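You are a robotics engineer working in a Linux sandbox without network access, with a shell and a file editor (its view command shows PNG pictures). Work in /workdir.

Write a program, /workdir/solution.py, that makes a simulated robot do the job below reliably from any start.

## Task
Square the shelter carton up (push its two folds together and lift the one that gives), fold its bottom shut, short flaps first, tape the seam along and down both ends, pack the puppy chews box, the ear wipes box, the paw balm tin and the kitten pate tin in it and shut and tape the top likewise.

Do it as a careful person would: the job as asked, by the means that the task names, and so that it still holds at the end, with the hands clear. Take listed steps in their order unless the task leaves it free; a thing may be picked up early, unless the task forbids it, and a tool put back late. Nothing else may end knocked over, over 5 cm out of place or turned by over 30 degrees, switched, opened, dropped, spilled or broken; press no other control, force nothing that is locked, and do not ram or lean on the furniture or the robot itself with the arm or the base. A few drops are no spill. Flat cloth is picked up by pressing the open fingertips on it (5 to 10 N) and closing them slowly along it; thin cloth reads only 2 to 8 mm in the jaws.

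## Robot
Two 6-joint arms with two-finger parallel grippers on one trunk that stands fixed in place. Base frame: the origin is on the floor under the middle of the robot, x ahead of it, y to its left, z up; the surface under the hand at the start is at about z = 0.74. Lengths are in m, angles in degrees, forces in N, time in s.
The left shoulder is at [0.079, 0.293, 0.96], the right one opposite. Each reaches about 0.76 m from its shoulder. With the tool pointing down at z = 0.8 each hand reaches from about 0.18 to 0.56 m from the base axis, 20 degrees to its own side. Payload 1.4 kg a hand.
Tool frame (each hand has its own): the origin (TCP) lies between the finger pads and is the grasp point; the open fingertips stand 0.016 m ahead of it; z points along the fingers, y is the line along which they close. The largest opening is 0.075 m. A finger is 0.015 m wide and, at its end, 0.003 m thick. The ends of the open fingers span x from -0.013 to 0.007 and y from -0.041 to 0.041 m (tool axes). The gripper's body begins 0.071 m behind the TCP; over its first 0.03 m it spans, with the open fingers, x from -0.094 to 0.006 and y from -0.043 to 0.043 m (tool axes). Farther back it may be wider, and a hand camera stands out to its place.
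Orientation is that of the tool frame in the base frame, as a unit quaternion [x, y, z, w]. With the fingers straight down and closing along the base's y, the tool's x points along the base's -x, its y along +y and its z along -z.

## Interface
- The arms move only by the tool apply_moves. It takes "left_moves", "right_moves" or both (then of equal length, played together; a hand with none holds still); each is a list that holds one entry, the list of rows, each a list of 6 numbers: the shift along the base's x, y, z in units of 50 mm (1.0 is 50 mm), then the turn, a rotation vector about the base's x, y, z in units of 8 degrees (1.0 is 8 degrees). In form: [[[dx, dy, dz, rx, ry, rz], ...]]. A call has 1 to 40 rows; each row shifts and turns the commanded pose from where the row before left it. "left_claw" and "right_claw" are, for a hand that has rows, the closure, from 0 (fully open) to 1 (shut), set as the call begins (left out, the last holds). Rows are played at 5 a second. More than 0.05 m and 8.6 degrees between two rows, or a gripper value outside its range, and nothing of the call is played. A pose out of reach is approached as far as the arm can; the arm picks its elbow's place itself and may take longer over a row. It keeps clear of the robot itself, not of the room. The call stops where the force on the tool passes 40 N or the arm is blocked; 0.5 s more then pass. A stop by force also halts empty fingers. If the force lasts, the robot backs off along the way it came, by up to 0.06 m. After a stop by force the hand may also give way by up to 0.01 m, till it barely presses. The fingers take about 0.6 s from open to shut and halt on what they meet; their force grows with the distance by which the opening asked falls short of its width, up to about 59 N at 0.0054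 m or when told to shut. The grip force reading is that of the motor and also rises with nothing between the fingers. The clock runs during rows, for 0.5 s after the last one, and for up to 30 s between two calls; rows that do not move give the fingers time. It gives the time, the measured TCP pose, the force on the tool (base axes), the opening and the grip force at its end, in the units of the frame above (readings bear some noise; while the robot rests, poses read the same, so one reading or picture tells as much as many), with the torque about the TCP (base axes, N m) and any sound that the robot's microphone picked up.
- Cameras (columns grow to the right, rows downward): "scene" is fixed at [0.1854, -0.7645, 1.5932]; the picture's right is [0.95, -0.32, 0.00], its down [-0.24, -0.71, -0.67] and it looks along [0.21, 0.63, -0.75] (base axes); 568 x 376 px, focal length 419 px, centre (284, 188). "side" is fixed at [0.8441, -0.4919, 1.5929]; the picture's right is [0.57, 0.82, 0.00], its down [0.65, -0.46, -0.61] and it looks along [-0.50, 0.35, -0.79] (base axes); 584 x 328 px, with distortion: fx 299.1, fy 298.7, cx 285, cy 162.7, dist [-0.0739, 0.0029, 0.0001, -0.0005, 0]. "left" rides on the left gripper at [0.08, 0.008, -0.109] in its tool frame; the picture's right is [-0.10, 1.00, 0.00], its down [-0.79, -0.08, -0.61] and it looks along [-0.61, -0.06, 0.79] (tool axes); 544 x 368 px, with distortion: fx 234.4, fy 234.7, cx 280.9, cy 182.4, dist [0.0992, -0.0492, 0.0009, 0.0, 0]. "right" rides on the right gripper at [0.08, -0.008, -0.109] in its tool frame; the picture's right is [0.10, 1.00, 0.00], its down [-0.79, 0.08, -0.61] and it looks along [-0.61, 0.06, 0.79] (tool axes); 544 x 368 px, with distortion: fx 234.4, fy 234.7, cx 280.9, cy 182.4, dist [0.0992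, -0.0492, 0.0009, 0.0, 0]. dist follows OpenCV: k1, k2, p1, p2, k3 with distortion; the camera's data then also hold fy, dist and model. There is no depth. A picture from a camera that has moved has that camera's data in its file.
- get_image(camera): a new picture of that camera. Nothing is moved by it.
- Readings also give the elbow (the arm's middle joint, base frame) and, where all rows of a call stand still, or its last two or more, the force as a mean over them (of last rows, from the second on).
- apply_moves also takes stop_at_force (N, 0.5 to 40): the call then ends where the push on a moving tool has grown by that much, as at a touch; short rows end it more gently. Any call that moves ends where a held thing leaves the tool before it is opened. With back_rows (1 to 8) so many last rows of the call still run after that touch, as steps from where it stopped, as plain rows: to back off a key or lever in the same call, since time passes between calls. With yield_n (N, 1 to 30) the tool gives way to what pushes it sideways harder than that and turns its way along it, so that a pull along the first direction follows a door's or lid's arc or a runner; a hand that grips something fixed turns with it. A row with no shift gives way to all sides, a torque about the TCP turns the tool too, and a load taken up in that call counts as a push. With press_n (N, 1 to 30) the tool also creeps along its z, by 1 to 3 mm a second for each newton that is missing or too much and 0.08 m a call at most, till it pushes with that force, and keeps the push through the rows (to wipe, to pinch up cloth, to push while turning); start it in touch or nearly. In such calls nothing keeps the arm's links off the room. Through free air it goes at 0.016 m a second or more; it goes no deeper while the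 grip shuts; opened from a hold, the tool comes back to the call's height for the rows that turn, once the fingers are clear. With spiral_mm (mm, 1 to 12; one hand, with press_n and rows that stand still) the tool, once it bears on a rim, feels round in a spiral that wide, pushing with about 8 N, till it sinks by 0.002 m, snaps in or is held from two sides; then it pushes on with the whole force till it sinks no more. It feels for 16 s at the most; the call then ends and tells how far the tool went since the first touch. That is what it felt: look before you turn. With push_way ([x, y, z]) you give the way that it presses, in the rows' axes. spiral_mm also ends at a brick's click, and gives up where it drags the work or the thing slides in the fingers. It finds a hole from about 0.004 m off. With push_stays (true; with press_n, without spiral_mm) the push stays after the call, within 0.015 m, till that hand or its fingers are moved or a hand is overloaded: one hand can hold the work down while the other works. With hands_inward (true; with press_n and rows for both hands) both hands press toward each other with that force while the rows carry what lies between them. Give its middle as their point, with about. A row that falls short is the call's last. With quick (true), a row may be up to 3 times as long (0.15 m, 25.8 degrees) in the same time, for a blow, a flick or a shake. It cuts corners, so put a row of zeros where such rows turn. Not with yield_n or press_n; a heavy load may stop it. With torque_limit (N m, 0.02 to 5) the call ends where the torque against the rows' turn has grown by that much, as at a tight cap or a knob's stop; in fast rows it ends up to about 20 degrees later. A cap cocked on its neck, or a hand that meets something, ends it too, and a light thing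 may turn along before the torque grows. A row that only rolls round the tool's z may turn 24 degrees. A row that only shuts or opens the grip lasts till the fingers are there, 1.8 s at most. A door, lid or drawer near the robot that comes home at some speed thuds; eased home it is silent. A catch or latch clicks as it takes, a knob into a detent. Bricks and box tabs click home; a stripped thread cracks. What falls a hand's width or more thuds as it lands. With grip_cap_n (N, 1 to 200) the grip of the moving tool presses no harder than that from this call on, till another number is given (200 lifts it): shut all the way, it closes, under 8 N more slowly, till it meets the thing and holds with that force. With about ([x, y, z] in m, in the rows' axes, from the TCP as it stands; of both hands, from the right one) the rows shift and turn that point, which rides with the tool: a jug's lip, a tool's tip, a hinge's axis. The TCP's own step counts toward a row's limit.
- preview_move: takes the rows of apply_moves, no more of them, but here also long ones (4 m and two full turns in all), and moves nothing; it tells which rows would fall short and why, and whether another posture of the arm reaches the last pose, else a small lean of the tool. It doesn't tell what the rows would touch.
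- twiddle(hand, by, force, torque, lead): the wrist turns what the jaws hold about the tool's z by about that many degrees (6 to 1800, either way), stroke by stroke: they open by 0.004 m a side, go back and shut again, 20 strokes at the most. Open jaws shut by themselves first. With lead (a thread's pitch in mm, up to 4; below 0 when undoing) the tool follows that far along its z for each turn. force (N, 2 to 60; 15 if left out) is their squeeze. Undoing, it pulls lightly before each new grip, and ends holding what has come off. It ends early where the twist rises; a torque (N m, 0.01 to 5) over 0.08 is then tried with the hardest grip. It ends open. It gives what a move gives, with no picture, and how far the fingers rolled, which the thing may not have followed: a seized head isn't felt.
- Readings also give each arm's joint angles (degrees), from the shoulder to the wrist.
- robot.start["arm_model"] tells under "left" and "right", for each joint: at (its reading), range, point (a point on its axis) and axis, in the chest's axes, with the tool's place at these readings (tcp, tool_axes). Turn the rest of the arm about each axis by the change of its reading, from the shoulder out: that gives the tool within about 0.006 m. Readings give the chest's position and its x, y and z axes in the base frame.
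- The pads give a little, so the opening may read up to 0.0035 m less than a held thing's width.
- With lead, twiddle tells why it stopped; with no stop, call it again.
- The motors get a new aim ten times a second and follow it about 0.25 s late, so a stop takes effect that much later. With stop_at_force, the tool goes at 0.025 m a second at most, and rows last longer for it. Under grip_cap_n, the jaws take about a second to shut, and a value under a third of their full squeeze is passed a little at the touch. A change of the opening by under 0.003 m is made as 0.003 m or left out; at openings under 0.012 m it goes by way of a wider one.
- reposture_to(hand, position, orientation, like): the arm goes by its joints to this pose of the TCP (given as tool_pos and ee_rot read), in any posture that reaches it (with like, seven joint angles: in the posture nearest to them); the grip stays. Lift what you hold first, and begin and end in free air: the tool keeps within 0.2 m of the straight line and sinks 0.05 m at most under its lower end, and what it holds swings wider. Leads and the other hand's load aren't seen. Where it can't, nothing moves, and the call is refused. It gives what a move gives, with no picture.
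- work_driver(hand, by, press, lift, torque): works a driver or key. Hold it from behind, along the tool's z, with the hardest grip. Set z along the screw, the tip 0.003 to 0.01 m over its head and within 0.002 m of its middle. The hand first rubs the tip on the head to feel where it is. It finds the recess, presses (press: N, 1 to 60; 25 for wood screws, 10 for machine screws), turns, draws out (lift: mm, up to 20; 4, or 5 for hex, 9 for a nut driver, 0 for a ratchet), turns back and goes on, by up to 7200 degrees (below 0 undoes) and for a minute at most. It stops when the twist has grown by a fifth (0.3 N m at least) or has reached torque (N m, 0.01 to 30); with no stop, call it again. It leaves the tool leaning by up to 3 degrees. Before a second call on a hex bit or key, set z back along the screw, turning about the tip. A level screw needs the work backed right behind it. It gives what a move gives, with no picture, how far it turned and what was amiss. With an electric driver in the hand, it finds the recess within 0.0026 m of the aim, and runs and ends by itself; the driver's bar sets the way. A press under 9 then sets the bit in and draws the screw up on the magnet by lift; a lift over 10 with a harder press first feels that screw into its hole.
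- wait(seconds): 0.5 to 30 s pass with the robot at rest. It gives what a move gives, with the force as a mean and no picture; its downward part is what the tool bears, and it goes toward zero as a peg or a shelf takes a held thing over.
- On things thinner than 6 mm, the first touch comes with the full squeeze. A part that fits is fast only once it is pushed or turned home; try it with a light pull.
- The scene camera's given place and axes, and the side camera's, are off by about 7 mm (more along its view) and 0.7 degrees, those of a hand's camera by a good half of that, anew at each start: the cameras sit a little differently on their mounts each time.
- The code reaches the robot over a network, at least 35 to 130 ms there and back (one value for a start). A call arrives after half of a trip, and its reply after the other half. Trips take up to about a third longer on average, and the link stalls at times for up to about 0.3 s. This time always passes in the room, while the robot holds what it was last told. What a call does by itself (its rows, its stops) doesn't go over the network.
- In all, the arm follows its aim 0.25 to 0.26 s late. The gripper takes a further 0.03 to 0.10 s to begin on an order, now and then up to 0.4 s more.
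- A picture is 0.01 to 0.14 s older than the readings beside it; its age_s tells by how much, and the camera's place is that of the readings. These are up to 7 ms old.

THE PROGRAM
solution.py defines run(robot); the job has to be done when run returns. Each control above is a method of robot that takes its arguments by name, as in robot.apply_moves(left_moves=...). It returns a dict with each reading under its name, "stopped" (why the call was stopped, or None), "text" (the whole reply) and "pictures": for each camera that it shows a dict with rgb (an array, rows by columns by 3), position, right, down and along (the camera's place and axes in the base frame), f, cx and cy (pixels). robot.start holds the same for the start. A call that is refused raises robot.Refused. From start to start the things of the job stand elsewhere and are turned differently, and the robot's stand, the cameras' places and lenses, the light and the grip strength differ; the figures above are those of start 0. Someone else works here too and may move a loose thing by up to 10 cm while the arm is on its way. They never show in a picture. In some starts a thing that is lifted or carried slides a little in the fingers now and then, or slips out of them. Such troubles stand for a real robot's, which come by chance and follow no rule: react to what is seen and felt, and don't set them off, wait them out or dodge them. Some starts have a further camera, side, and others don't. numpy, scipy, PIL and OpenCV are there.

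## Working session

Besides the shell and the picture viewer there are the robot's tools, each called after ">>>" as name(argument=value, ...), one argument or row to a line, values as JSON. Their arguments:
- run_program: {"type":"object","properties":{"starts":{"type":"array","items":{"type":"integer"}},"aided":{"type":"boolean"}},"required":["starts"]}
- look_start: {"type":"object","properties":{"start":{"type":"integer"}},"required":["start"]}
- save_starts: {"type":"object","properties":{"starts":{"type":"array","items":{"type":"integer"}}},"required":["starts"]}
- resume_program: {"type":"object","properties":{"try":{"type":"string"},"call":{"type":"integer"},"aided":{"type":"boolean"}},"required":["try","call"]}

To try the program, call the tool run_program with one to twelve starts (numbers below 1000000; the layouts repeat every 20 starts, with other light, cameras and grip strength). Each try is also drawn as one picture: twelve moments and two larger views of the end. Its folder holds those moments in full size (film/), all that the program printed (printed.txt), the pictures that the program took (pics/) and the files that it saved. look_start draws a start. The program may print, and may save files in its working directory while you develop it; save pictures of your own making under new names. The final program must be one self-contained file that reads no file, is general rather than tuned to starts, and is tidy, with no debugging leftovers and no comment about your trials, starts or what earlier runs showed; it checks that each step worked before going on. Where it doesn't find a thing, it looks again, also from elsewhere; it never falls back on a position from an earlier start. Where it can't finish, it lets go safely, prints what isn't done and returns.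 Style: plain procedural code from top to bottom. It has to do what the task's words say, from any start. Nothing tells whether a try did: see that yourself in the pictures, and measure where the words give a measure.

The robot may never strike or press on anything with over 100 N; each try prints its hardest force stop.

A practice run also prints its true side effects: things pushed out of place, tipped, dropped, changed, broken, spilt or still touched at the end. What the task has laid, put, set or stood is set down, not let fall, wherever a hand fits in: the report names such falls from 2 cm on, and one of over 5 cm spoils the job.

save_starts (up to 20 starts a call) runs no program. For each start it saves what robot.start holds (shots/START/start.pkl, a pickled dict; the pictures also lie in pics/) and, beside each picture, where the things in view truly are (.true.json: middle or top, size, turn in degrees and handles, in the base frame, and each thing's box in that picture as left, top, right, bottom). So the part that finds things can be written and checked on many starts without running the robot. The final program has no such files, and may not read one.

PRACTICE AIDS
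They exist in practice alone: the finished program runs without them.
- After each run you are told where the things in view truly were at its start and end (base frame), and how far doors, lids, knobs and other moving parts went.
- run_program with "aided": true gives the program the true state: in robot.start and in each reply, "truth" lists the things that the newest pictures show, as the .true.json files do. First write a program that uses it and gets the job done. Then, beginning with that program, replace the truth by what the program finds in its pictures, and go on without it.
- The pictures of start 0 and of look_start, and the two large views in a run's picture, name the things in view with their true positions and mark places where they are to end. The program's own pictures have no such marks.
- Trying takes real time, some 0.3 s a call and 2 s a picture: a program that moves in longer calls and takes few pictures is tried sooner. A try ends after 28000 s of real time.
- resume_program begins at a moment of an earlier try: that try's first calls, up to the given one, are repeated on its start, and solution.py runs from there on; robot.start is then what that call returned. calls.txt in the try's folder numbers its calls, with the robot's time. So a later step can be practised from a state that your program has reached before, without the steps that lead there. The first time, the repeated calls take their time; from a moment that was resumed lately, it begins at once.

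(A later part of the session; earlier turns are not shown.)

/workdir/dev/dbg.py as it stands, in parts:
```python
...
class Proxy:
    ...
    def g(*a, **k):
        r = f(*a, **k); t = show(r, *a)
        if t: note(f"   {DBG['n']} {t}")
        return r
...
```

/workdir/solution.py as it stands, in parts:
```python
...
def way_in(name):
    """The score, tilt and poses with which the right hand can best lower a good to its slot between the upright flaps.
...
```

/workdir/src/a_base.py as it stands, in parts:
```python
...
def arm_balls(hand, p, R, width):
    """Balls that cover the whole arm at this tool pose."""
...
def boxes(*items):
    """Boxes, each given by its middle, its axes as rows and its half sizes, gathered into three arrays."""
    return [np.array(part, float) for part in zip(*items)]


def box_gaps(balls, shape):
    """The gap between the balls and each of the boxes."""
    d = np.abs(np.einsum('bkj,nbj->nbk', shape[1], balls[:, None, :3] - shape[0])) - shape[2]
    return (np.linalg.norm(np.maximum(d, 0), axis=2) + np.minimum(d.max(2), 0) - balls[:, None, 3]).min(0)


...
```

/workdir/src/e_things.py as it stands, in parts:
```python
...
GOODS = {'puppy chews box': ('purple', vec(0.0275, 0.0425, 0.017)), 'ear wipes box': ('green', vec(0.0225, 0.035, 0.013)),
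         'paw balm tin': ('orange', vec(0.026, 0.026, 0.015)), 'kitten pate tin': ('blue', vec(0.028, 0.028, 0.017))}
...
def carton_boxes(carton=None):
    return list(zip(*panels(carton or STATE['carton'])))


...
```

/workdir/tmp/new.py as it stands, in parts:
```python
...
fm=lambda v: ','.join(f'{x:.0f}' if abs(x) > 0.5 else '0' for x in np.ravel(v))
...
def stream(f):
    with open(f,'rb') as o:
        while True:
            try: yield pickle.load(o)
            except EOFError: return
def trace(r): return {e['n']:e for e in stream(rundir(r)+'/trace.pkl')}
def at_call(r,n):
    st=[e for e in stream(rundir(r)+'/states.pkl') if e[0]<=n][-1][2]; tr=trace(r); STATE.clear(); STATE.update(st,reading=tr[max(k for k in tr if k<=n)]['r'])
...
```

View /workdir/tmp/m.png

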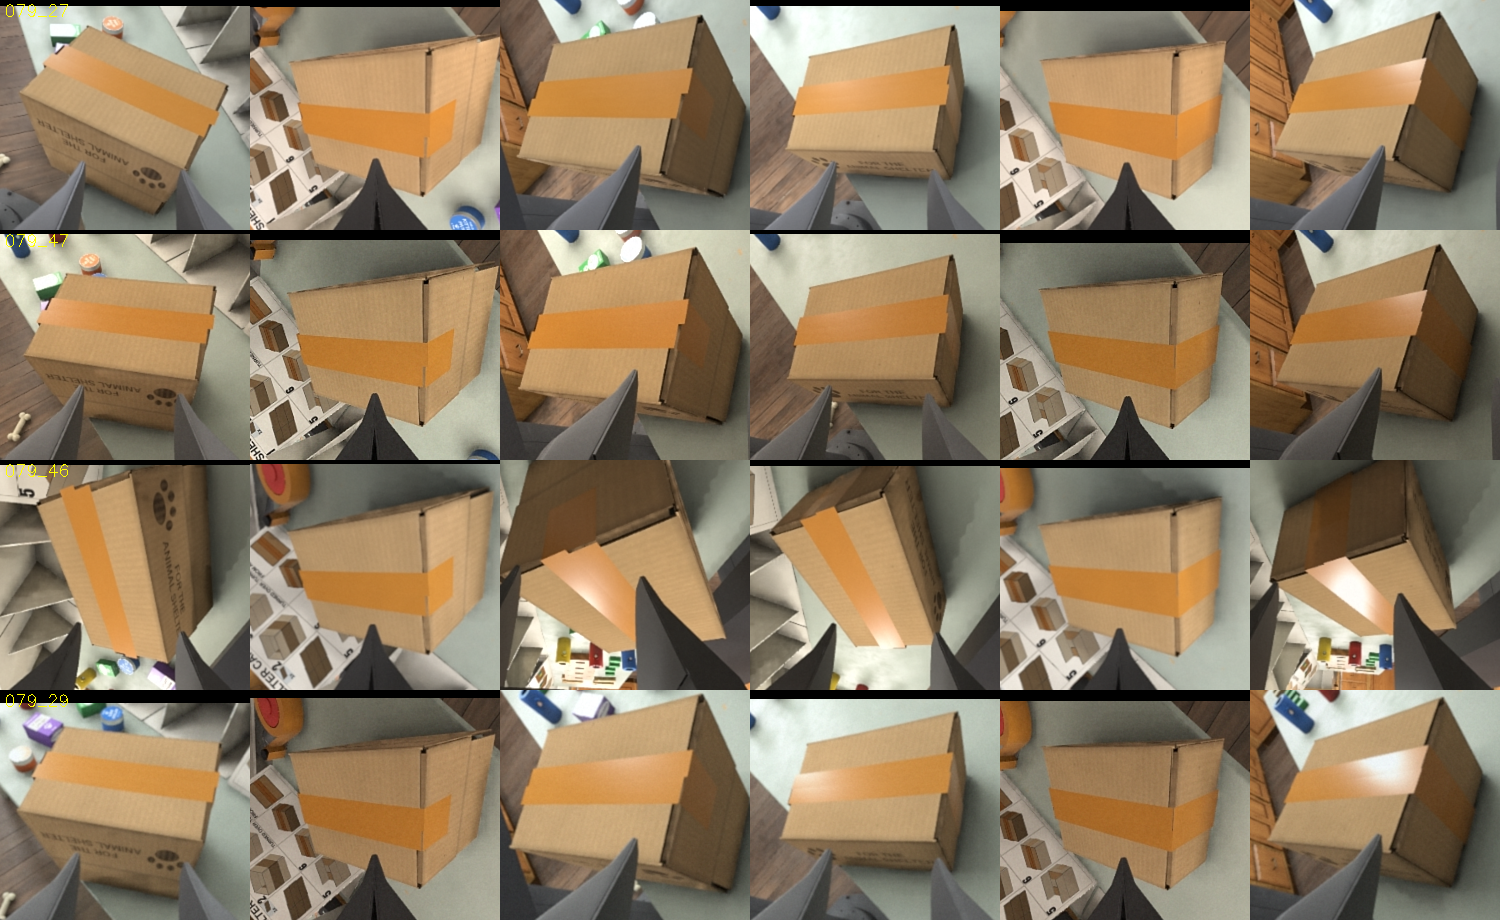

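```bash
cd /workdir && cat src/e_things.py src/f_look.py
```

```text
# ---------------------------------------------------------------- the goods and the tape gun

GOODS = {'puppy chews box': ('purple', vec(0.0275, 0.0425, 0.017)), 'ear wipes box': ('green', vec(0.0225, 0.035, 0.013)),
         'paw balm tin': ('orange', vec(0.026, 0.026, 0.015)), 'kitten pate tin': ('blue', vec(0.028, 0.028, 0.017))}
# The far left of the table holds other people's things.
CLUTTER = ((0.5, 0.785, TABLE), np.eye(3), (0.5, 0.5, 0.085))
GUN = 'tape gun'
# The gun's x runs from its handle to its roller, y to the side of the roll and z along the roll's axle.
GUN_HEIGHT, HANDLE_WIDTH, ROLLER_RADIUS = 0.029, 0.022, 0.012
HANDLE, ROLL, ROLLER = vec(-0.052, -0.0173, 0.001), vec(0.033, 0.0085, 0), vec(0.1415, -0.044, 0)
GUN_BALLS = np.vstack([balls_along((-0.14, -0.0173, 0), (-0.02, -0.0173, 0), 0.017, 0.017, 6),
                       [(*(ROLL + [0.032 * cos(a), 0.032 * sin(a), z]), 0.023) for a in range(0, 360, 45) for z in (-0.007, 0.007)],
                       balls_along((0.09, -0.03, 0), (0.13, -0.035, 0), 0.022, 0.022, 2)])


def coloured_parts(name):
    """The convex parts by which a thing is recognised: their colours and corners."""
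    if name == GUN:
        grip_middle = vec(-0.088, -0.0173, 0)
        handle = np.vstack([block(vec(0.064, 0.011, 0.012), grip_middle), block(vec(0.064, 0.007, 0.016), grip_middle)])
        return [('red', drum(0.038, [0.025], ROLL)), ('red', handle)]
    colour, half = GOODS[name]
    return [(colour, drum(half[0], (-half[2], half[2])) if name.endswith('tin') else block(half))]


def match_part(pic, colour, corners, p, R, reach):
    """Points on a part's outline, the pixels near them where its colour ends, the outward normals, and how many were tried."""
    pixels = project(pic, corners @ R.T + p)
    ring = cv2.convexHull(pixels.astype(np.float32), returnPoints=False)[:, 0]
    points, normals = [], []
    for a, b in zip(ring, np.roll(ring, -1)):
        count = 1 + int(np.linalg.norm(corners[b] - corners[a]) / 0.004)
        points += [corners[a] + (corners[b] - corners[a]) * (k + 0.5) / count for k in range(count)]
        normals += [unit((pixels[b] - pixels[a])[::-1] * [1, -1] + 1e-9)] * count
    seen = visible(pic, np.array(points) @ R.T + p) & (np.ptp(corners[:, 2]) > 0 or (pic['eye'][0] - p) @ R[:, 2] > 0.06)
    points, normals = np.array(points)[seen], np.array(normals)[seen]
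    if not seen.any():
        return points, normals, normals, 0
    pixels, steps = project(pic, points @ R.T + p), np.arange(-reach, reach + 0.1, 0.5)
    coloured = sample(colour_mask(pic, colour, pale=True).astype(np.float32), pixels[:, None] + steps[:, None] * normals[:, None]) > 0.5
    ends = np.where(coloured, steps + 0.25, -np.inf).max(1)
    found = np.abs(ends) < reach
    return points[found], pixels[found] + ends[found, None] * normals[found], normals[found], len(points)


def fit_parts(pics, parts, p, R, spread):
    """Fits a thing's pose to its outline in the pictures; also tells how many of the outline's points agree, and what share."""
    def misfit(x):
        place, axes = nudged(p, R, x)
        return np.concatenate([((project(pic, points @ axes.T + place) - pixels) * normals).sum(1)
                               for pic, (points, pixels, normals, _) in matches]) * 4 / reach

    x = np.zeros(6)
    for reach in (16, 12, 8, 6, 4):
        matches = [(pic, match_part(pic, *part, *nudged(p, R, x), reach)) for pic in pics for part in parts]
        x = solve(misfit, x, spread, 3, trust=0.5)
    agree = np.sum(np.abs(misfit(x)) < 2)
    return nudged(p, R, x), agree, agree / (1 + sum(match[3] for _, match in matches))


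def on_work_strip(points, border=0.0):
    depth = (points[..., :2] - STATE['edge'][:2]) @ STATE['inward'][:2]
    return (depth > border) & (depth < 0.36 - border)


def spot(pics, name, near, within, least=0.3):
    """Looks for a thing that lies on the table near a point and notes its pose; tells what share of its outline was seen."""
    colours, parts = zip(*coloured_parts(name))
    height = GUN_HEIGHT if name == GUN else GOODS[name][1][2]
    evidence = top_view(pics, 1.6 * height, colours[0], ignored=carton_boxes() + STATE['room'][2:])[0]
    if name != GUN:
        evidence = cv2.morphologyEx(evidence, cv2.MORPH_CLOSE, disc(0.02))
    evidence *= on_work_strip(GRID, -0.06) & (np.linalg.norm(GRID - near[:2], axis=2) < within)
    spread = vec(0.02, 0.02, 1e-5, 1e-3, 1e-3, 0.01 if name.endswith('tin') else 20)
    guesses = [(vec(*near[:2], TABLE), STATE['things'][name][1])] if name in STATE['things'] else []
    for _ in range(3):
        if evidence.sum() > 20:
            place, axes = best_place(evidence, parts, range(0, 1 if name.endswith('tin') else 360, 6), 0.01)
            evidence *= np.linalg.norm(GRID - place[:2], axis=2) > 0.055
            guesses += [(place, turn(yaw * Z) @ axes) for yaw in range(0, 180 if name.endswith('box') else 1, 45)]
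    fits = [fit_parts(pics, coloured_parts(name), place + height * Z, axes, spread) for place, axes in guesses]
    fits = [(share, pose) for pose, agree, share in fits if agree > 20 and share > least]
    if not fits:
        return 0.0
    share, STATE['things'][name] = max(fits, key=lambda fit: fit[0] + 0.1 * (np.linalg.norm(fit[1][0] - near) < 0.02))
    return share


def find_bystanders(pics):
    """Notes boxes round the tall things that stand left of the carton and are not among the goods."""
    coloured = top_view(pics, 0.06, 'any')[0]
    tall = (cv2.morphologyEx(coloured, cv2.MORPH_CLOSE, disc(0.01)) > 0.9) & on_work_strip(GRID)
    tall &= GRID[..., 1] > STATE['carton']['middle'][1] + 0.3
    for place, _ in STATE['things'].values():
        tall &= np.linalg.norm(GRID - place[:2], axis=2) > 0.055
    count, labels = cv2.connectedComponents(cv2.morphologyEx(tall.astype(np.uint8), cv2.MORPH_OPEN, disc(0.01)))
    STATE['room'] += [(vec(*(blob.max(0) + blob.min(0)) / 2, TABLE + 0.043), np.eye(3), (*np.ptp(blob, axis=0) / 2 + 0.003, 0.043))
                      for blob in (GRID[labels == label] for label in range(1, count))]


def thing_boxes(name, p, R):
    if name == GUN:
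        return [(p + R @ [-0.085, -0.0173, 0], R.T, (0.07, 0.012, 0.017)), (p + R @ ROLL, R.T, (0.05, 0.05, GUN_HEIGHT)),
                (p + R @ [0.12, -0.03, 0], R.T, (0.035, 0.028, GUN_HEIGHT))]
    return [(p, R.T, GOODS[name][1])]


def things_about(*left_out):
    """Boxes round the things on the table."""
    return [box for name, pose in STATE['things'].items() if name not in left_out for box in thing_boxes(name, *pose)]


def carton_boxes(carton=None):
    return list(zip(*panels(carton or STATE['carton'])))


def obstacles():
    """What a travelling hand keeps clear of."""
    return [*TRUNK, *STATE['room'], CLUTTER, *things_about(), *carton_boxes()]


# ---------------------------------------------------------------- looking

def look_from(hand, target, eyes, claw=None, up=None):
    """Takes a picture of target from the first of these places that the hand's camera can get to.

    The gripper hides the picture's lower part; up is the side that should stay in view."""
    present = joints_for(hand, *STATE['aim'][hand])
    other, shape = body(OTHER[hand], *tool(OTHER[hand])), boxes(*obstacles())

    def score(pose):
        balls = body(hand, *pose, 0.075)
        return min(margin(motor_angles(hand, *pose)) / 10, min(box_gaps(balls, shape).min(), ball_gap(balls, other)) / 0.04)

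    def rolls(eye):
        sight = unit(target - eye)
        poses = [viewing(eye, target, turn(roll * sight) @ frame(sight, vec(-1, 0.1, 0))[:, 0]) for roll in range(0, 360, 15)]
        return sorted(poses, key=lambda pose: np.abs(joints_for(hand, *pose) - present).max() if up is None else -pose[1][:, 0] @ up)

    travel(hand, choose((pose for eye in eyes for pose in rolls(eye)), score, 'look'), claw)
    STATE['last look'] = photograph(hand)
    return STATE['last look']


def around(target, bearing, rise, distance):
    """Places round a target, those nearest to the wanted bearing, angle of rise and distance first."""
    changes = sorted(itertools.product(range(-4, 5), (0, 1, -1, 2), (0, 1, -1, 2)), key=lambda change: np.abs(change).sum())
    return [target + (distance + 0.04 * c) * turn((bearing + 25 * a) * Z) @ [cos(rise + 10 * b), 0, sin(rise + 10 * b)]
            for a, b, c in changes]


def bearing_to(hand, point):
    return atan(0.3 * SIDE[hand] - point[1], 0.06 - point[0])


def survey():
    """Calibrates the arms and finds the table, the carton, the tape gun and the goods."""
    pics = [prepared(name, raw) for name, raw in STATE['robot'].start['pictures'].items()]
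    STATE['carton'] = find_flat_carton(pics)
    find_table(pics, STATE['carton']['middle'])
    rest('right')
    for _ in range(2):
        pics = []
        for hand in SIDE:
            for pose in survey_poses(hand, STATE['carton']['middle'], 8):
                travel(hand, pose, claw=1)
                pics += photograph(hand)
            rest(hand)
        pics += photograph(*fixed_cameras())
        if calibrate(pics) > 0.55:
            break
    else:
        raise Failed('the flat carton is not found')
    pics, middle = [located(pic) for pic in pics], STATE['carton']['middle']
    find_table(pics, middle)
    pics = [pic for pic in pics if pic['name'] not in SIDE]
    leftward = np.cross(Z, STATE['inward'])
    if not spot(pics, GUN, middle - 0.3 * leftward, 0.4):
        STATE['things'][GUN] = middle - 0.3 * leftward, np.eye(3)
    for across, up in ((0.45, -leftward), (0.45, leftward), (0.25, leftward)):
        target = middle + across * leftward
        pics += look_from('left', target, around(target, bearing_to('left', target), 70, 0.36), claw=0, up=up)
    for name in GOODS:
        if spot(pics, name, middle + 0.2 * leftward, 0.38) < 0.5:
            search(name)
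    find_bystanders(pics)


def search(name):
    """Looks for a thing all along the table."""
    leftward = np.cross(Z, STATE['inward'])
    middle = STATE['edge'] + 0.18 * STATE['inward']
    pics = []
    for hand, across in (('right', -0.25), ('right', 0.0), ('left', 0.2), ('left', 0.4)):
        rest(OTHER[hand])
        target = middle + across * leftward
        pics += look_from(hand, target, around(target, bearing_to(hand, target), 80, 0.4))
    if not spot(pics + photograph(*fixed_cameras()), name, middle + 0.1 * leftward, 0.55):
        raise Failed(f'the {name} is not found')


def look_at(name):
    """Takes a fresh look at a thing on the table and at the goods round it, if need be from elsewhere too."""
    for aside in (0, 70, -70):
        target = STATE['things'][name][0]
        hand = 'left' if target[1] > 0.05 else 'right'
        if target[1] > -0.4:
            rest(OTHER[hand])
        eyes = around(target, bearing_to(hand, target) + aside, 75 - abs(aside) / 4, 0.32 if name == GUN else 0.27)
        pics = look_from(hand, target, eyes, claw=0)
        for other, (place, _) in STATE['things'].items():
            if other not in (name, GUN) and visible(pics[0], drum(0.03, [0], place)).all():
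                spot(pics, other, place, 0.14, least=0.7)
        share = spot(pics, name, target, 0.32 if name == GUN else 0.16)
        if share > 0.6 and np.linalg.norm(STATE['things'][name][0] - target) < 0.05:
            return
    search(name)


def seam_axes(carton):
    """The level directions along the carton to its right end, and across it away from the robot."""
    return carton['axes'][:, 0], np.cross(Z, carton['axes'][:, 0])


def heading(carton):
    across = seam_axes(carton)[1]
    return atan(across[1], across[0])


def upper_end(carton):
    return 'top' if carton['axes'][2, 1] > 0.5 else 'bottom'


def grounded(carton, lift=0.0):
    """The carton with its lowest point this far above the table."""
    middles, axes, halves = panels(carton)
    lowest = (middles[:, 2] - (np.abs(axes[:, :, 2]) * halves).sum(1)).min()
    return dict(carton, middle=carton['middle'] + (TABLE + lift - lowest) * Z)


def fit_carton(pics, guess):
    """Fits the carton's place, its shear and its upper flaps to its outline; also tells what share of the outline agrees."""
    end = upper_end(guess)
    spread = np.r_[0.03, 0.03, 10, 0.3 if guess['shear'] < 5 else 6, [2 + 13 * abs(guess['axes'][2, 1])] * 4]

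    def changed(x):
        return grounded(shifted(guess, x) | {'shear': guess['shear'] + x[3], end: guess[end] + x[4:]})

    def misfit(x):
        shape = panels(changed(x))
        return np.concatenate([outline_misfit(pic, shape, match) for pic, match in zip(pics, matches)]) * 4 / reach

    x = np.zeros(8)
    for reach in (28, 18, 12, 8, 5, 4):
        matches = [match_outline(pic, panels(changed(x)), reach) for pic in pics]
        x = solve(misfit, x, spread, 2, trust=0.2)
    carton = changed(x)
    return carton, (4 + np.sum(np.abs(misfit(x)) < 2)) / (8 + sum(len(outline(pic, panels(carton))[0]) for pic in pics))


def card_covered(pics, carton):
    """By how much card outweighs all else in those parts of the pictures that this carton would cover."""
    total = 0
    for pic in pics:
        rows, columns = np.indices(pic['warm'].shape)[:, ::5, ::5].reshape(2, -1)
        sights = rays(pic, np.column_stack([columns, rows]))
        lengths = box_hits(pic['eye'][0], sights, panels(carton))
        covered = np.isfinite(lengths)
        covered[covered] = ~robot_before(pic, sights[covered], lengths[covered])
        total += np.sign(pic['warm'][rows, columns][covered] - 0.35).sum()
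    return total


def relocated(pics, guess):
    """The guess put where the pictures show most card."""
    middles, axes, halves = panels(guess)
    corners = np.vstack([block(half) @ part + middle - guess['middle'] for middle, part, half in zip(middles, axes, halves)])
    card, seen = top_view(pics, guess['middle'][2] - TABLE, 'card')
    place, swing = best_place((card ** 2 - 0.3) * (seen > 0) * on_work_strip(GRID, -0.05), [corners], range(-60, 61, 5), 0.02)
    return grounded(dict(guess, middle=place, axes=swing @ guess['axes']))


def look_at_carton(*guesses):
    """Looks at the carton from both ends and notes it as the best fit of these guesses has it."""
    guesses, pics = guesses or [STATE['carton']], []
    STATE['carton'], middle, slew = guesses[0], guesses[0]['middle'], max(0, heading(guesses[0]))
    for attempt in range(2):
        for hand in sorted(SIDE, key=lambda hand: SIDE[hand] * (tool(hand)[0] - middle)[1]):
            pics += look_from(hand, middle, around(middle, SIDE[hand] * (110 + 35 * attempt) + slew, 48 + 12 * attempt, 0.37))
        pics += photograph('scene')
        fits = [fit_carton(pics, guess) for guess in guesses]
        if max(share for _, share in fits) < 0.6:
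            fits += [fit_carton(pics, relocated(pics, guess)) for guess in guesses]
        fits = [carton for carton, share in fits if share > 0.55 - 0.1 * attempt]
        if fits:
            STATE['carton'], STATE['last look'] = max(fits, key=lambda carton: card_covered(pics, carton)), pics
            return STATE['carton']
    raise Failed('the carton is not recognised')


def shift_between(carton, other):
    return max(np.linalg.norm(carton['middle'] - other['middle']), 0.14 * abs(sin(heading(carton) - heading(other))))


def check_carton(tolerance=0.01):
    """Makes sure by the fixed camera that the carton still stands where it is noted, unless that view has just proved misleading."""
    if not STATE.pop('false alarm', False):
        seen, share = fit_carton(photograph('scene'), STATE['carton'])
        if share < 0.3 or shift_between(seen, STATE['carton']) > tolerance:
            raise Displaced('the carton does not stay where it is seen')
```

```bash
cd /workdir && cat src/c_see.py; cat build.py
```

```text
# ---------------------------------------------------------------- pictures

CELL = 0.005
GRID = np.stack(np.meshgrid(np.arange(0.0, 0.8, CELL), np.arange(-0.8, 0.6, CELL), indexing='ij'), -1)


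def prepared(name, raw):
    """A picture with its colour channels, its camera's true pose and the arms' places at that moment."""
    pic = dict(raw, name=name)
    logs = np.log(cv2.GaussianBlur(raw['rgb'].astype(np.float32), (0, 0), 0.6) + 3)
    warm, pic['light'] = logs[..., 0] - logs[..., 2], logs.mean(2)
    counts, edges = np.histogram(warm[pic['light'] > 4.2], np.arange(-0.2, 0.34, 0.01))
    pic['warm'] = warm - np.float32(edges[np.convolve(counts, np.ones(5), 'same').argmax()] + 0.005)
    pic['green'] = logs[..., 1] - (logs[..., 0] + logs[..., 2]) / 2
    pic['told'] = np.array(raw['position']), np.column_stack([raw['right'], raw['down'], raw['along']])
    pic['joints'] = {hand: joints_for(hand, *read_pose(hand, STATE['reading'])) for hand in SIDE}
    pic['widths'] = {hand: opening(hand) for hand in SIDE}
    pic['held'] = dict(STATE['held'])
    return located(pic)


def located(pic):
    """The picture with the camera and the arms where the present calibration puts them."""
    name, (place, axes) = pic['name'], pic['told']
    tools = {hand: true_pose(hand, pic['joints'][hand]) for hand in SIDE}
    if name in SIDE:
        p, R = chain(name, pic['joints'][name])[:2]
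        place, axes = tools[name][0] + tools[name][1] @ R.T @ (place - p), tools[name][1] @ R.T @ axes
    balls = [part for hand in SIDE
             for part in (arm_balls(hand, *tools[hand], pic['widths'][hand]), placed(pic['held'][hand], *tools[hand]))]
    return dict(pic, eye=nudged(place, axes, STATE['mounts'][name]), balls=np.vstack(balls))


def photograph(*names):
    return [prepared(name, STATE['robot'].get_image(camera=name)['pictures'][name]) for name in names]


def fixed_cameras():
    return [name for name in STATE['mounts'] if name not in SIDE]


def project(pic, points):
    """The pixels at which points show."""
    d = (points - pic['eye'][0]) @ pic['eye'][1]
    depth = np.maximum(d[..., 2], 1e-3)
    x, y = d[..., 0] / depth, d[..., 1] / depth
    k1, k2, p1, p2, k3 = pic.get('dist', np.zeros(5))
    r2 = np.minimum(x * x + y * y, 2.4)
    gain = 1 + k1 * r2 + k2 * r2 ** 2 + k3 * r2 ** 3 + 2 * (p1 * np.clip(y, -2, 2) + p2 * np.clip(x, -2, 2))
    return np.stack([pic['cx'] + pic['f'] * (x * gain + p2 * r2), pic['cy'] + pic.get('fy', pic['f']) * (y * gain + p1 * r2)], -1)


def rays(pic, pixels):
    """The directions of the lines of sight through pixels."""
    lens = np.array([[pic['f'], 0, pic['cx']], [0, pic.get('fy', pic['f']), pic['cy']], [0, 0, 1]])
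    flat = cv2.undistortPointsIter(np.asarray(pixels, float).reshape(-1, 1, 2), lens,
                                   np.asarray(pic.get('dist', np.zeros(5)), float), None, None, (3, 30, 1e-7))[:, 0]
    return unit(np.column_stack([flat, np.ones(len(flat))])) @ pic['eye'][1].T


def in_view(pic, points):
    pixels = project(pic, points)
    within = (pixels >= 2).all(-1) & (pixels < np.array(pic['rgb'].shape[1::-1]) - 3).all(-1)
    return within & ((points - pic['eye'][0]) @ pic['eye'][1][:, 2] > 0.04)


def box_hits(origin, directions, shape):
    """How far along each ray the nearest of the boxes is met; infinite where none is."""
    o = np.einsum('bkj,bj->bk', shape[1], origin - shape[0])
    d = np.einsum('bkj,nj->nbk', shape[1], directions) + 1e-12
    low, high = (-shape[2] - o) / d, (shape[2] - o) / d
    near, far = np.minimum(low, high).max(2), np.maximum(low, high).min(2)
    return np.where((near < far) & (near > 0), near, np.inf).min(1)


def robot_before(pic, directions, lengths):
    """Which lines of sight meet the robot within these lengths."""
    offsets, radii = pic['balls'][:, :3] - pic['eye'][0], pic['balls'][:, 3]
    apart = np.linalg.norm(offsets, axis=1) > radii + 0.03
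    offsets, radii = offsets[apart], radii[apart] + 0.006
    along = directions @ offsets.T
    meets = ((offsets ** 2).sum(1) - along ** 2 < radii ** 2) & (along > 0) & (along < lengths[:, None])
    return meets.any(1) | (box_hits(pic['eye'][0], directions, boxes(*TRUNK)) < lengths)


def visible(pic, points):
    """Which points lie in the picture and are not hidden by the robot."""
    seen = in_view(pic, points)
    sight = points[seen] - pic['eye'][0]
    seen[seen] = ~robot_before(pic, unit(sight), np.linalg.norm(sight, axis=1))
    return seen


def sample(image, pixels):
    pixels = np.asarray(pixels, np.float32).reshape(len(pixels), -1, 2)
    return cv2.remap(image, pixels[..., 0], pixels[..., 1], cv2.INTER_LINEAR, borderMode=cv2.BORDER_REPLICATE)


def colour_mask(pic, colour, pale=False):
    """Where a picture shows a colour; with pale, also where gloss or shade has washed it out."""
    warm, green = pic['warm'], pic['green']
    if colour == 'card':
        return (np.abs(warm - 0.53) < 0.1) & (green > 0.02) & (green < 0.14)
    if colour == 'table':
        return (np.abs(warm) < 0.13) & (green > 0.025) & (green < 0.14) & (pic['light'] > 3.9)
    if colour == 'any':
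        return (np.abs(warm) > 0.25) | (np.abs(green - 0.05) > 0.15)
    if colour == 'red':
        return (warm > 0.6) & (green < -0.22 * warm)
    if colour == 'amber':
        return (warm > 0.7) & (green > 0)
    if colour == 'orange':
        glaring = (pic['rgb'][..., 0] > 244) & (warm > (0.3 if pale else 0.42)) & (np.abs(green) < 0.32 * warm)
        return glaring | (warm > (0.3 if pale else 0.68)) & (green > -0.12 * warm) & (green < 0.12 * warm - 0.025 * pale)
    if colour == 'purple':
        return (green < (-0.09 if pale else -0.18)) & (warm < 0.3 * green + 0.15 * pale) & (warm > 1.6 * green - 0.1 * pale)
    if colour == 'green':
        return (green > 0.24) & (warm < 0.3 * green) & (warm > -0.8 * green)
    return (warm < (-0.25 if pale else -0.4)) & (np.abs(green) < -0.2 * warm)


def top_view(pics, height, *colours, ignored=()):
    """Maps of a level plane: for each colour the share of the pictures that show it there, then how many see the place.

    Lines of sight that meet one of the ignored boxes do not count."""
    points = np.column_stack([GRID.reshape(-1, 2), np.full(GRID[..., 0].size, TABLE + height)])
    seen, votes = np.zeros(len(points), np.float32), np.zeros((len(colours), len(points)), np.float32)
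    for pic in pics:
        shown = visible(pic, points)
        if ignored:
            shown[shown] = np.isinf(box_hits(pic['eye'][0], points[shown] - pic['eye'][0], boxes(*ignored)))
        seen += shown
        columns, rows = project(pic, points[shown]).round().astype(int).T
        for vote, colour in zip(votes, colours):
            vote[shown] += colour_mask(pic, colour)[rows, columns]
    return [plan.reshape(GRID.shape[:2]) for plan in (*(votes / np.maximum(seen, 1)), seen)]


def disc(radius):
    return cv2.getStructuringElement(cv2.MORPH_ELLIPSE, (2 * round(radius / CELL) + 1,) * 2)


def viewing(eye, target, up):
    """The tool pose at which the hand's camera stands at eye and sees target clear of the fingers."""
    R = frame(target - eye, up) @ turn(20 * Y)
    return eye - R @ [0.08, 0, -0.109], R


# ---------------------------------------------------------------- carton model

HALF_LENGTH, HALF_WIDTH, HALF_HEIGHT, FLAP, CARD = 0.11, 0.075, 0.0505, 0.076, 0.0035
FRONT, BACK, LEFT, RIGHT = range(4)


def panels(carton):
    """The walls and flaps as boxes. The carton's x runs along the seam, y to its top, z to its back wall."""
    shear = carton['shear']
    slant, outward = vec(cos(shear), 0, sin(shear)), vec(sin(shear), 0, -cos(shear))
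    walls = [(-HALF_WIDTH * slant, X, -Z, HALF_LENGTH, HALF_HEIGHT, 0.0013),
             (HALF_WIDTH * slant, X, Z, HALF_LENGTH, HALF_HEIGHT, 0.0013),
             (-HALF_LENGTH * X, slant, -outward, HALF_WIDTH, HALF_HEIGHT - CARD, 0.004),
             (HALF_LENGTH * X, slant, outward, HALF_WIDTH, HALF_HEIGHT - CARD, 0.004)]
    parts = []
    for (middle, run, out, length, height, inset), bottom, top in zip(walls, carton['bottom'], carton['top']):
        parts.append((middle + CARD / 2 * out, (run, Y, out), (length + 0.001, height, CARD / 2)))
        for up, fold in ((-Y, bottom), (Y, top)):
            along, face = cos(fold) * up - sin(fold) * out, cos(fold) * out + sin(fold) * up
            parts.append((middle + height * up + FLAP / 2 * along + CARD / 2 * out, (run, along, face),
                          (length - inset, FLAP / 2, CARD / 2)))
    middles, axes, halves = boxes(*parts)
    return [middles @ carton['axes'].T + carton['middle'], axes @ carton['axes'].T, halves]


def rim_marks():
    """Marks on the rims of the panels: the panel, the place in its half sizes and the axis that the rim runs along."""
    marks = []
    for panel, side, face in itertools.product(range(12), (-1, 1), (-1, 1)):
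        marks += [(panel, s, side, face, 0) for s in np.linspace(-0.9, 0.9, 24 if panel < 6 else 16)]
        marks += [(panel, side, s, face, 1) for s in np.linspace(-0.9, 0.9, 9)]
    return np.array(marks)


MARKS = rim_marks()


def mark_points(shape, marks):
    panel = marks[:, 0].astype(int)
    return shape[0][panel] + np.einsum('nk,nkj->nj', marks[:, 1:4] * shape[2][panel], shape[1][panel])


def outline(pic, shape):
    """The marks that lie on the carton's outline in this picture, with their pixels and outward normals."""
    marks = MARKS[visible(pic, mark_points(shape, MARKS))]
    points, panel = mark_points(shape, marks), marks[:, 0].astype(int)
    pixels = project(pic, points)
    if not len(marks):
        return marks, pixels, pixels
    run = project(pic, points + 0.001 * shape[1][panel, marks[:, 4].astype(int)]) - pixels
    normals = unit(run[:, ::-1] * [1, -1] + 1e-9)
    normals *= np.sign(((pixels - project(pic, 0.99 * points + 0.01 * shape[0][panel])) * normals).sum(1))[:, None]
    free = np.ones(len(marks), bool)
    for beyond in (0.2, 2.0, 4.0):
        free &= np.isinf(box_hits(pic['eye'][0], rays(pic, pixels + beyond * normals), shape))
    return marks[free], pixels[free], normals[free]


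def match_outline(pic, shape, reach):
    """Like outline, but with the pixels, within reach, at which the card's colour really ends."""
    marks, pixels, normals = outline(pic, shape)
    if not len(marks):
        return marks, pixels, normals
    steps = np.arange(-reach - 3, reach + 3.1, 0.5)
    warm = sample(pic['warm'], pixels[:, None] + steps[:, None] * normals[:, None]) - 0.53
    inner, here, after, outer = warm[:, :-12], warm[:, 6:-6], warm[:, 7:-5], warm[:, 12:]
    level = (inner + outer) / 2
    crosses = (here >= level) & (after < level) & (np.abs(inner) < 0.15) & (outer < -0.3)
    places = steps[6:-6] + 0.5 * (here - level) / np.maximum(here - after, 1e-6)
    nearest = np.where(crosses, np.abs(places), np.inf).argmin(1)
    found = crosses.any(1)
    return marks[found], (pixels + places[np.arange(len(marks)), nearest, None] * normals)[found], normals[found]


def outline_misfit(pic, shape, match):
    marks, pixels, normals = match
    return ((project(pic, mark_points(shape, marks)) - pixels) * normals).sum(1)


def shifted(carton, change):
    """The carton shifted on the table and turned about its middle."""
    return dict(carton, middle=carton['middle'] + [change[0], change[1], 0], axes=turn(change[2] * Z) @ carton['axes'])
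"""build.py final | build.py LAST [extra.py] | build.py LAST [extra.py] from=RUN step=K (or call=N first=K)"""
import sys,glob,pickle,base64,re,py_compile
a=[x for x in sys.argv[1:] if '=' not in x]; o=dict(x.split('=') for x in sys.argv[1:] if '=' in x)
s=''.join(open(f).read() for f in sorted(glob.glob('/workdir/src/*.py')))
def states(d):
    with open(d+'/states.pkl','rb') as f:
        while True:
            try: yield pickle.load(f)
            except EOFError: return
if a[0]!='final':
    s+=open('/workdir/dev/dbg.py').read()+f'LAST = {a[0]}\n'
    if 'from' in o:
        opts=[]
        for i,name in enumerate(o['from'].split(',')):
          for d in sorted(glob.glob('/workdir/runs/'+(name.replace('_','_start') if '_' in name else name+'_*'))):
            hit=[e for e in states(d) if (e[1]==int(o['step']) if 'step' in o else e[0]==int(o['call'].split(',')[i]))]
            if not hit: continue
            n,k,st=hit[-1]; clock=[float(l.split()[1]) for l in open(d+'/calls.txt') if l.startswith(f'{n} ')][0]
            opts.append((clock,n,st)); print('resume',d.split('/')[-1],'call',n)
        s+=f"FIRST = {o.get('first',o.get('step',99))}\nRESUME = {base64.b64encode(pickle.dumps(opts))!r}\n"
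    for f in a[1:]: s+=open(f).read()
open('/workdir/solution.py','w').write(s); py_compile.compile('/workdir/solution.py',doraise=True)
```

```bash
cd /workdir && for x in 29:319 30:310 48:343 57:331 46:358; do r=${x%:*}; n=${x#*:}; echo == $r; grep -E "^($((n-6))|$((n-5))|$((n-4))|$((n-3))|$((n-2))|$((n-1))|$n|$((n+1))|$((n+2))) " runs/079_start$r/log.txt | cut -c1-130; grep "pick wipes\|pick chews" runs/079_start$r/log.txt; done; cat tmp/lab.py
```

```text
== 29
313 travel |r 380,36,809 F-1,0,0 w63 | C 447,-165,792 y-1 p90 r-0 s89 b90,90,90,90 t1,1,0,0
315 pick |r 381,36,750 F-1,-1,0
316 pick |r 381,36,750 F-1,0,1 w44
317 pick |r 381,35,793 F0,0,-2
318 travel |r 441,-213,948 F1,0,0
319 pack |r 481,-211,805 F1,0,-1 | C 445,-176,792 y1 p90 r-0 s89 b90,90,90,90 t1,1,0,-1
320 pack |r 483,-213,765 F0,0,1
321 release |r 483,-213,764 F1,1,1 w53
   273 pick chews left 21,0,0 True
   284 pick chews right 231,18,0 True
##    294 pick wipes left 81,-20,0 False
   306 pick wipes left 77,-20,0 True
   317 pick wipes right 77,-18,0 True
== 30
304 travel |r 337,40,813 F0,-2,0 w63
306 pick |r 341,39,756 F-1,-2,0 | C 413,-167,792 y-1 p90 r0 s89 b90,90,90,90 t1,1,0,0
307 pick |r 340,39,756 F-1,0,0 w44
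308 pick |r 340,39,799 F1,0,0
309 travel |r 408,-211,949 F2,1,-1 | C 413,-167,792 y-1 p90 r-0 s89 b90,90,90,90 t1,1,0,0
310 pack |r 448,-212,809 F-1,0,1 | C 412,-177,792 y1 p90 r0 s89 b90,90,90,90 t1,1,0,-1
311 pack |r 448,-210,769 F-1,0,1
312 release |r 447,-210,768 F0,0,1 w53
   274 pick chews right 201,0,0 True
   284 pick chews right -129,24,0 True
   297 pick wipes left 15,-10,0 True
   308 pick wipes right 75,-18,0 True
== 48
337 travel |r 281,140,814 F1,1,0 w63 | C 353,-166,792 y-0 p90 r0 s89 b90,90,90,90 t0,1,0,0
339 pick |r 282,142,757 F1,0,0
340 pick |r 282,141,756 F-1,0,-1 w44
341 pick |r 282,142,799 F-1,1,-1
342 travel |r 349,-213,948 F1,0,1
343 pack |r 389,-214,807 F0,0,0 | C 350,-180,792 y3 p90 r-0 s89 b90,90,90,90 t0,1,0,-1
344 pack |r 389,-214,767 F-1,0,5
345 release |r 389,-213,768 F0,0,0 w53
   306 pick chews left 163,20,-8 True
   317 pick chews right 43,18,0 True
   330 pick wipes left 116,10,15 True
   341 pick wipes right 146,-12,0 True
== 57
325 travel |r 342,37,811 F-1,-2,-1 w63 | C 408,-171,792 y1 p90 r-0 s90 b90,90,90,90 t0,1,0,0
327 pick |r 341,38,755 F0,0,1
328 pick |r 341,38,754 F0,1,0 w44
329 pick |r 341,37,799 F1,0,0
330 travel |r 408,-211,951 F2,0,0
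331 pack |r 446,-215,811 F0,0,0 | C 406,-181,792 y3 p90 r-0 s90 b90,90,90,90 t0,1,0,-1
332 pack |r 451,-217,775 F-6,-1,14
333 release |r 452,-218,776 F0,0,-1 w53
   293 pick chews left 13,0,0 True
   304 pick chews right 253,24,0 True
   318 pick wipes left 146,-30,0 True
   329 pick wipes right 56,-18,0 True
== 46
352 travel |r 276,43,818 F0,0,0 w75
354 pick |r 277,43,763 F0,-1,1
355 pick |r 277,43,762 F0,0,0 w54
356 pick |r 275,43,806 F1,0,0
357 travel |r 343,-115,957 F0,0,1
358 pack |r 376,-115,815 F2,0,-1 | C 343,-155,792 y-5 p90 r0 s88 b90,90,90,90 t1,1,-1,0
359 pack |r 377,-117,775 F-2,0,3 | C 343,-154,792 y-4 p90 r0 s88 b90,90,90,90 t1,1,-1,0
360 release |r 378,-116,776 F-1,0,0 w63 | C 344,-154,792 y-4 p90 r0 s88 b90,90,90,90 t1,1,-1,0
   61 pick chews right 90,20,0 True
   338 pick chews left 89,20,0 True
   356 pick chews right 150,-18,0 True
   369 pick wipes left 126,0,0 True
   396 pick wipes right 126,0,0 True
__name__='lab'; exec(open('/workdir/tmp/mock.py').read())
setup(13)
def stage(x,y,yaw,k,depth=None,short=None,long=None):
    """carton after k quarter tips"""
    edge=vec(x-(depth or np.interp(x,[.38,.42],[.2,.115])),y,TABLE); STATE.update(edge=edge,inward=X,things={},room=furniture(edge,np.eye(3)))
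    c=dict(middle=vec(x,y,1),axes=turn(yaw*Z)@turn(90*k*Y)@turn(-90*Z),shear=90. if k else 78.,bottom=np.full(4,90.*(k>1)),top=np.zeros(4))
    STATE['carton']=grounded(with_flaps(c,long,short)); return STATE['carton']
def why(hand,poses,width=0.,things=()):
    o=[]
    for i,(p,R) in enumerate(poses):
        q=motor_angles(hand,p,R); m=np.minimum(q-Q_LOW,Q_HIGH-q); o.append((m.min()/8,f'#{i} j{m.argmin()+1}={q[m.argmin()]:.0f}'))
        b=arm_balls(hand,p,R,width); stem=b[np.linalg.norm(b[:,:3]-p,axis=1)>.05]
        for bs,sh,sc,nm in ((arm_balls(hand,*chain(hand,q)[:2],width)+[0,0,0,.014],boxes(*TRUNK),.012,'trunk'),(stem,boxes(*STATE['room'],*things),.008,'box')):
            g=np.array([box_gaps(e[None],sh) for e in bs]); k,j=np.unravel_index(g.argmin(),g.shape); o.append((g.min()/sc,f'#{i} {nm}{j} {g.min()*1000:.0f}mm ball {fm(1000*R.T@(bs[k,:3]-p))}'))
    return ' | '.join(f'{a:.1f} {b}' for a,b in sorted(o)[:3])
def until(l,k,fail=False):
    """mock state before step k (cached); with fail, run step k until it fails and return the frames"""
    f=f'/tmp/st_{l}_{k}.pkl'; m=setup(l)
    if os.path.exists(f) and not os.environ.get('FRESH'):
        st,m.c,m.r=pickle.load(open(f,'rb')); STATE.update(st)
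    else:
        for name,g in job()[:k]: g()
        pickle.dump(({a:b for a,b in STATE.items() if a!='robot'},m.c,m.r),open(f,'wb'))
    if fail:
        try: job()[k][1]()
        except Failed as e: print('failed:',e); return {fr.f_code.co_name:fr.f_locals for fr,_ in traceback.walk_tb(e.__traceback__)}
def plan_view(extra=()):
    im=np.full((300,600,3),255,np.uint8); px=lambda P: np.column_stack([(0.45-P[:,1])*500,(0.65-P[:,0])*500]).astype(np.int32)
    for bs,col in (([STATE['room'][0],TRUNK[0],CLUTTER],(200,200,200)),(STATE['room'][2:],(0,0,0)),(carton_boxes(),(0,100,180)),(things_about(),(200,0,0)),(extra,(0,0,255))):
        for m,A,h in bs: cv2.polylines(im,[cv2.convexHull(px(block(np.array(h))@A+m))],True,col,1)
    e=STATE['edge']+.37*STATE['inward']; lf=np.cross(Z,STATE['inward']); cv2.polylines(im,[px(np.array([e-lf,e+lf]))],False,(0,0,0)); return im
```

```bash
cd /workdir && cat > tmp/pk.py <<'E'
exec(open('/workdir/tmp/new.py').read())
names=['fw','fb','ft','bw','bb','bt','lw','lb','lt','rw','rb','rt']
for r,n in (('079_57',330),('079_48',342),('079_46',357),('079_29',318)):
    at_call(r,n); print(r)
    for name in GOODS:
        score,tilt,way=way_in(name); half=GOODS[name][1]; o=[]
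        for pose in way:
            b=arm_balls('right',*pose,2*half[0]); g=np.array([box_gaps(e[None],boxes(*carton_boxes())) for e in b]); k,j=np.unravel_index(g.argmin(),g.shape)
            o.append(f'{g.min()*1000:.0f}{names[j]}@{fm(1000*pose[1].T@(b[k,:3]-pose[0]))}')
        R=way[-1][1]; print('  ',name.split()[1],f'{score:.2f}',tilt,'x',fm(R[:,0]*100),'z',fm(R[:,2]*100),' '.join(o))
E
python3 tmp/pk.py
```

```text
079_57
   chews 0.70 24 x -5,92,38 z 35,38,-86 50bt@-25,-33,-7 14bt@-80,-50,-64 6ft@-80,50,-64 4lt@85,0,-118
   wipes 0.67 -18 x -1,96,-29 z 36,-27,-89 54bt@1,-25,4 22bt@-5,-44,-63 4rt@-79,-28,-86 3rt@-79,-28,-86
   balm 0.44 -18 x -4,-95,-30 z -17,31,-94 54bt@1,28,4 14bt@-3,40,-36 1lt@-80,48,-64 -1ft@-72,-62,-166
   pate 0.45 -12 x -3,98,-21 z -8,-21,-97 55bt@1,-30,4 14bt@-3,-42,-36 1bt@-5,-50,-63 1ft@-27,66,-166
079_48
   chews 0.78 24 x -5,92,38 z 35,37,-86 50bt@-25,-33,-7 13bt@-80,-49,-64 9ft@-47,40,-30 8fw@-80,49,-64
   wipes 0.70 -18 x 0,96,-29 z 36,-27,-89 53bt@1,-25,4 21bt@-5,-45,-63 6rt@-80,-44,-64 4rt@-80,-44,-64
   balm 0.59 -18 x -5,-95,-30 z -17,31,-94 53bt@1,28,4 13bt@-3,40,-36 4bt@-5,48,-63 2ft@-77,-60,-166
   pate 0.42 -12 x -2,98,-21 z -8,-21,-97 55bt@1,-30,4 13bt@-3,-42,-36 0bt@-5,-50,-63 2bt@-5,-50,-63
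079_46
   chews 0.22 -18 x 15,-94,-29 z 31,33,-89 57bt@1,30,4 19ft@-1,-38,-23 -3lt@-79,28,-86 -6lt@-79,-28,-86
   wipes 0.49 -12 x -8,-98,-20 z 36,15,-92 56bt@1,25,4 23ft@-36,-31,-19 1rt@60,0,-120 -0rt@60,0,-120
   balm 0.54 -18 x -10,-95,-30 z -15,32,-94 55bt@1,28,4 16bt@-3,40,-36 1lt@-80,48,-64 1lt@-79,28,-86
   pate 0.46 -12 x -10,97,-21 z -7,-21,-97 56bt@1,-30,4 15bt@-3,-42,-36 1bt@-5,-50,-63 2ft@-26,66,-166
079_29
   chews 0.76 24 x -3,92,38 z 36,37,-86 50bt@-25,-33,-7 14bt@-80,-50,-64 7ft@-80,50,-64 5lt@85,0,-118
   wipes 0.69 -18 x 2,96,-29 z 35,-28,-89 54bt@1,-25,4 23bt@-5,-45,-63 5rt@-79,-28,-86 4rt@-79,-28,-86
   balm 0.47 -18 x -20,-93,-30 z -11,33,-94 54bt@1,28,4 13bt@-3,40,-36 -1lt@-80,48,-64 1lt@-80,48,-64
   pate 0.47 -12 x 0,98,-21 z -9,-21,-97 56bt@1,-30,4 14bt@-3,-42,-36 1bt@-5,-50,-63 1ft@-26,66,-166
```

```bash
cd /workdir && cat > tmp/sp.py <<'E'
exec(open('/workdir/tmp/new.py').read())
import re
tot=0
for d in sorted(glob.glob('/workdir/runs/0[6-9]*')+glob.glob('/workdir/runs/1*')):
    if not os.path.exists(d+'/sum.txt') or d.split('/')[-1]<sys.argv[1]: continue
    s=open(d+'/sum.txt').read(); tot+='[0@0]' in s and '[16@' in s
    ev=re.findall(r'(\d+) SLIPPED (.*)',s)
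    if not ev: continue
    tr={e['n']:e for e in stream(d+'/trace.pkl')}
    def T(n,name):
        for t in tr[n]['r'].get('truth') or []:
            if t['name'].endswith(name): return t
    for n,name in ev:
        n=int(n); ks=sorted(tr); before=[T(k,name) for k in ks if k<n and T(k,name)]; after=[T(k,name) for k in ks if n<k<n+14 and T(k,name)]
        h='left' if 'left_moves' in tr[n]['k'] else 'right'
        print(d.split('/')[-1],n,name.split()[1],'hand z',fm(np.array(tr[n]['r'][h+'_tool_pos'])*1000),'->',after and (fm(np.array(after[-1]['centre'])*1000),fm(np.array(after[-1]['size'])*1000),{k:v for k,v in after[-1].items() if k not in('centre','size','name','box','top','yaw')}))
print(tot)
E
python3 tmp/sp.py 060
```

```text
067_start9 251 chews hand z 373,64,827 -> ('493,140,757', '55,85,34', {'tilt': 0, 'foot_top_z': [0.74, 0.774]})
067_start9 363 pate hand z 447,52,828 -> ('511,84,757', '56,56,34', {'tilt': 0, 'foot_top_z': [0.74, 0.774]})
067_start9 399 pate hand z 361,42,820 -> ('369,46,757', '56,56,34', {'tilt': 0, 'foot_top_z': [0.74, 0.774]})
073_start15 290 chews hand z 297,95,831 -> ('288,156,757', '55,85,34', {'tilt': 0, 'foot_top_z': [0.74, 0.774]})
073_start28 329 chews hand z 224,56,810 -> ('198,59,757', '55,85,34', {'tilt': 0, 'foot_top_z': [0.74, 0.774]})
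076_start41 324 chews hand z 557,-90,818 -> ('560,-85,757', '55,85,34', {'tilt': 0, 'foot_top_z': [0.74, 0.774]})
078_start27 68 pate hand z 581,36,835 -> ('561,50,798', '56,56,34', {'tilt': 1, 'foot_top_z': [0.78, 0.815]})
079_start30 362 pate hand z 335,37,826 -> ('345,34,757', '56,56,34', {'tilt': 0, 'foot_top_z': [0.74, 0.774]})
079_start47 328 chews hand z 398,56,856 -> ('415,51,757', '55,85,34', {'tilt': 0, 'foot_top_z': [0.74, 0.774]})
079_start47 429 pate hand z 456,2,1068 -> ('498,59,757', '56,56,34', {'tilt': 0, 'foot_top_z': [0.74, 0.774]})
079_start48 380 pate hand z 385,100,824 -> ('365,92,757', '56,56,34', {'tilt': 0, 'foot_top_z': [0.74, 0.774]})
33
```

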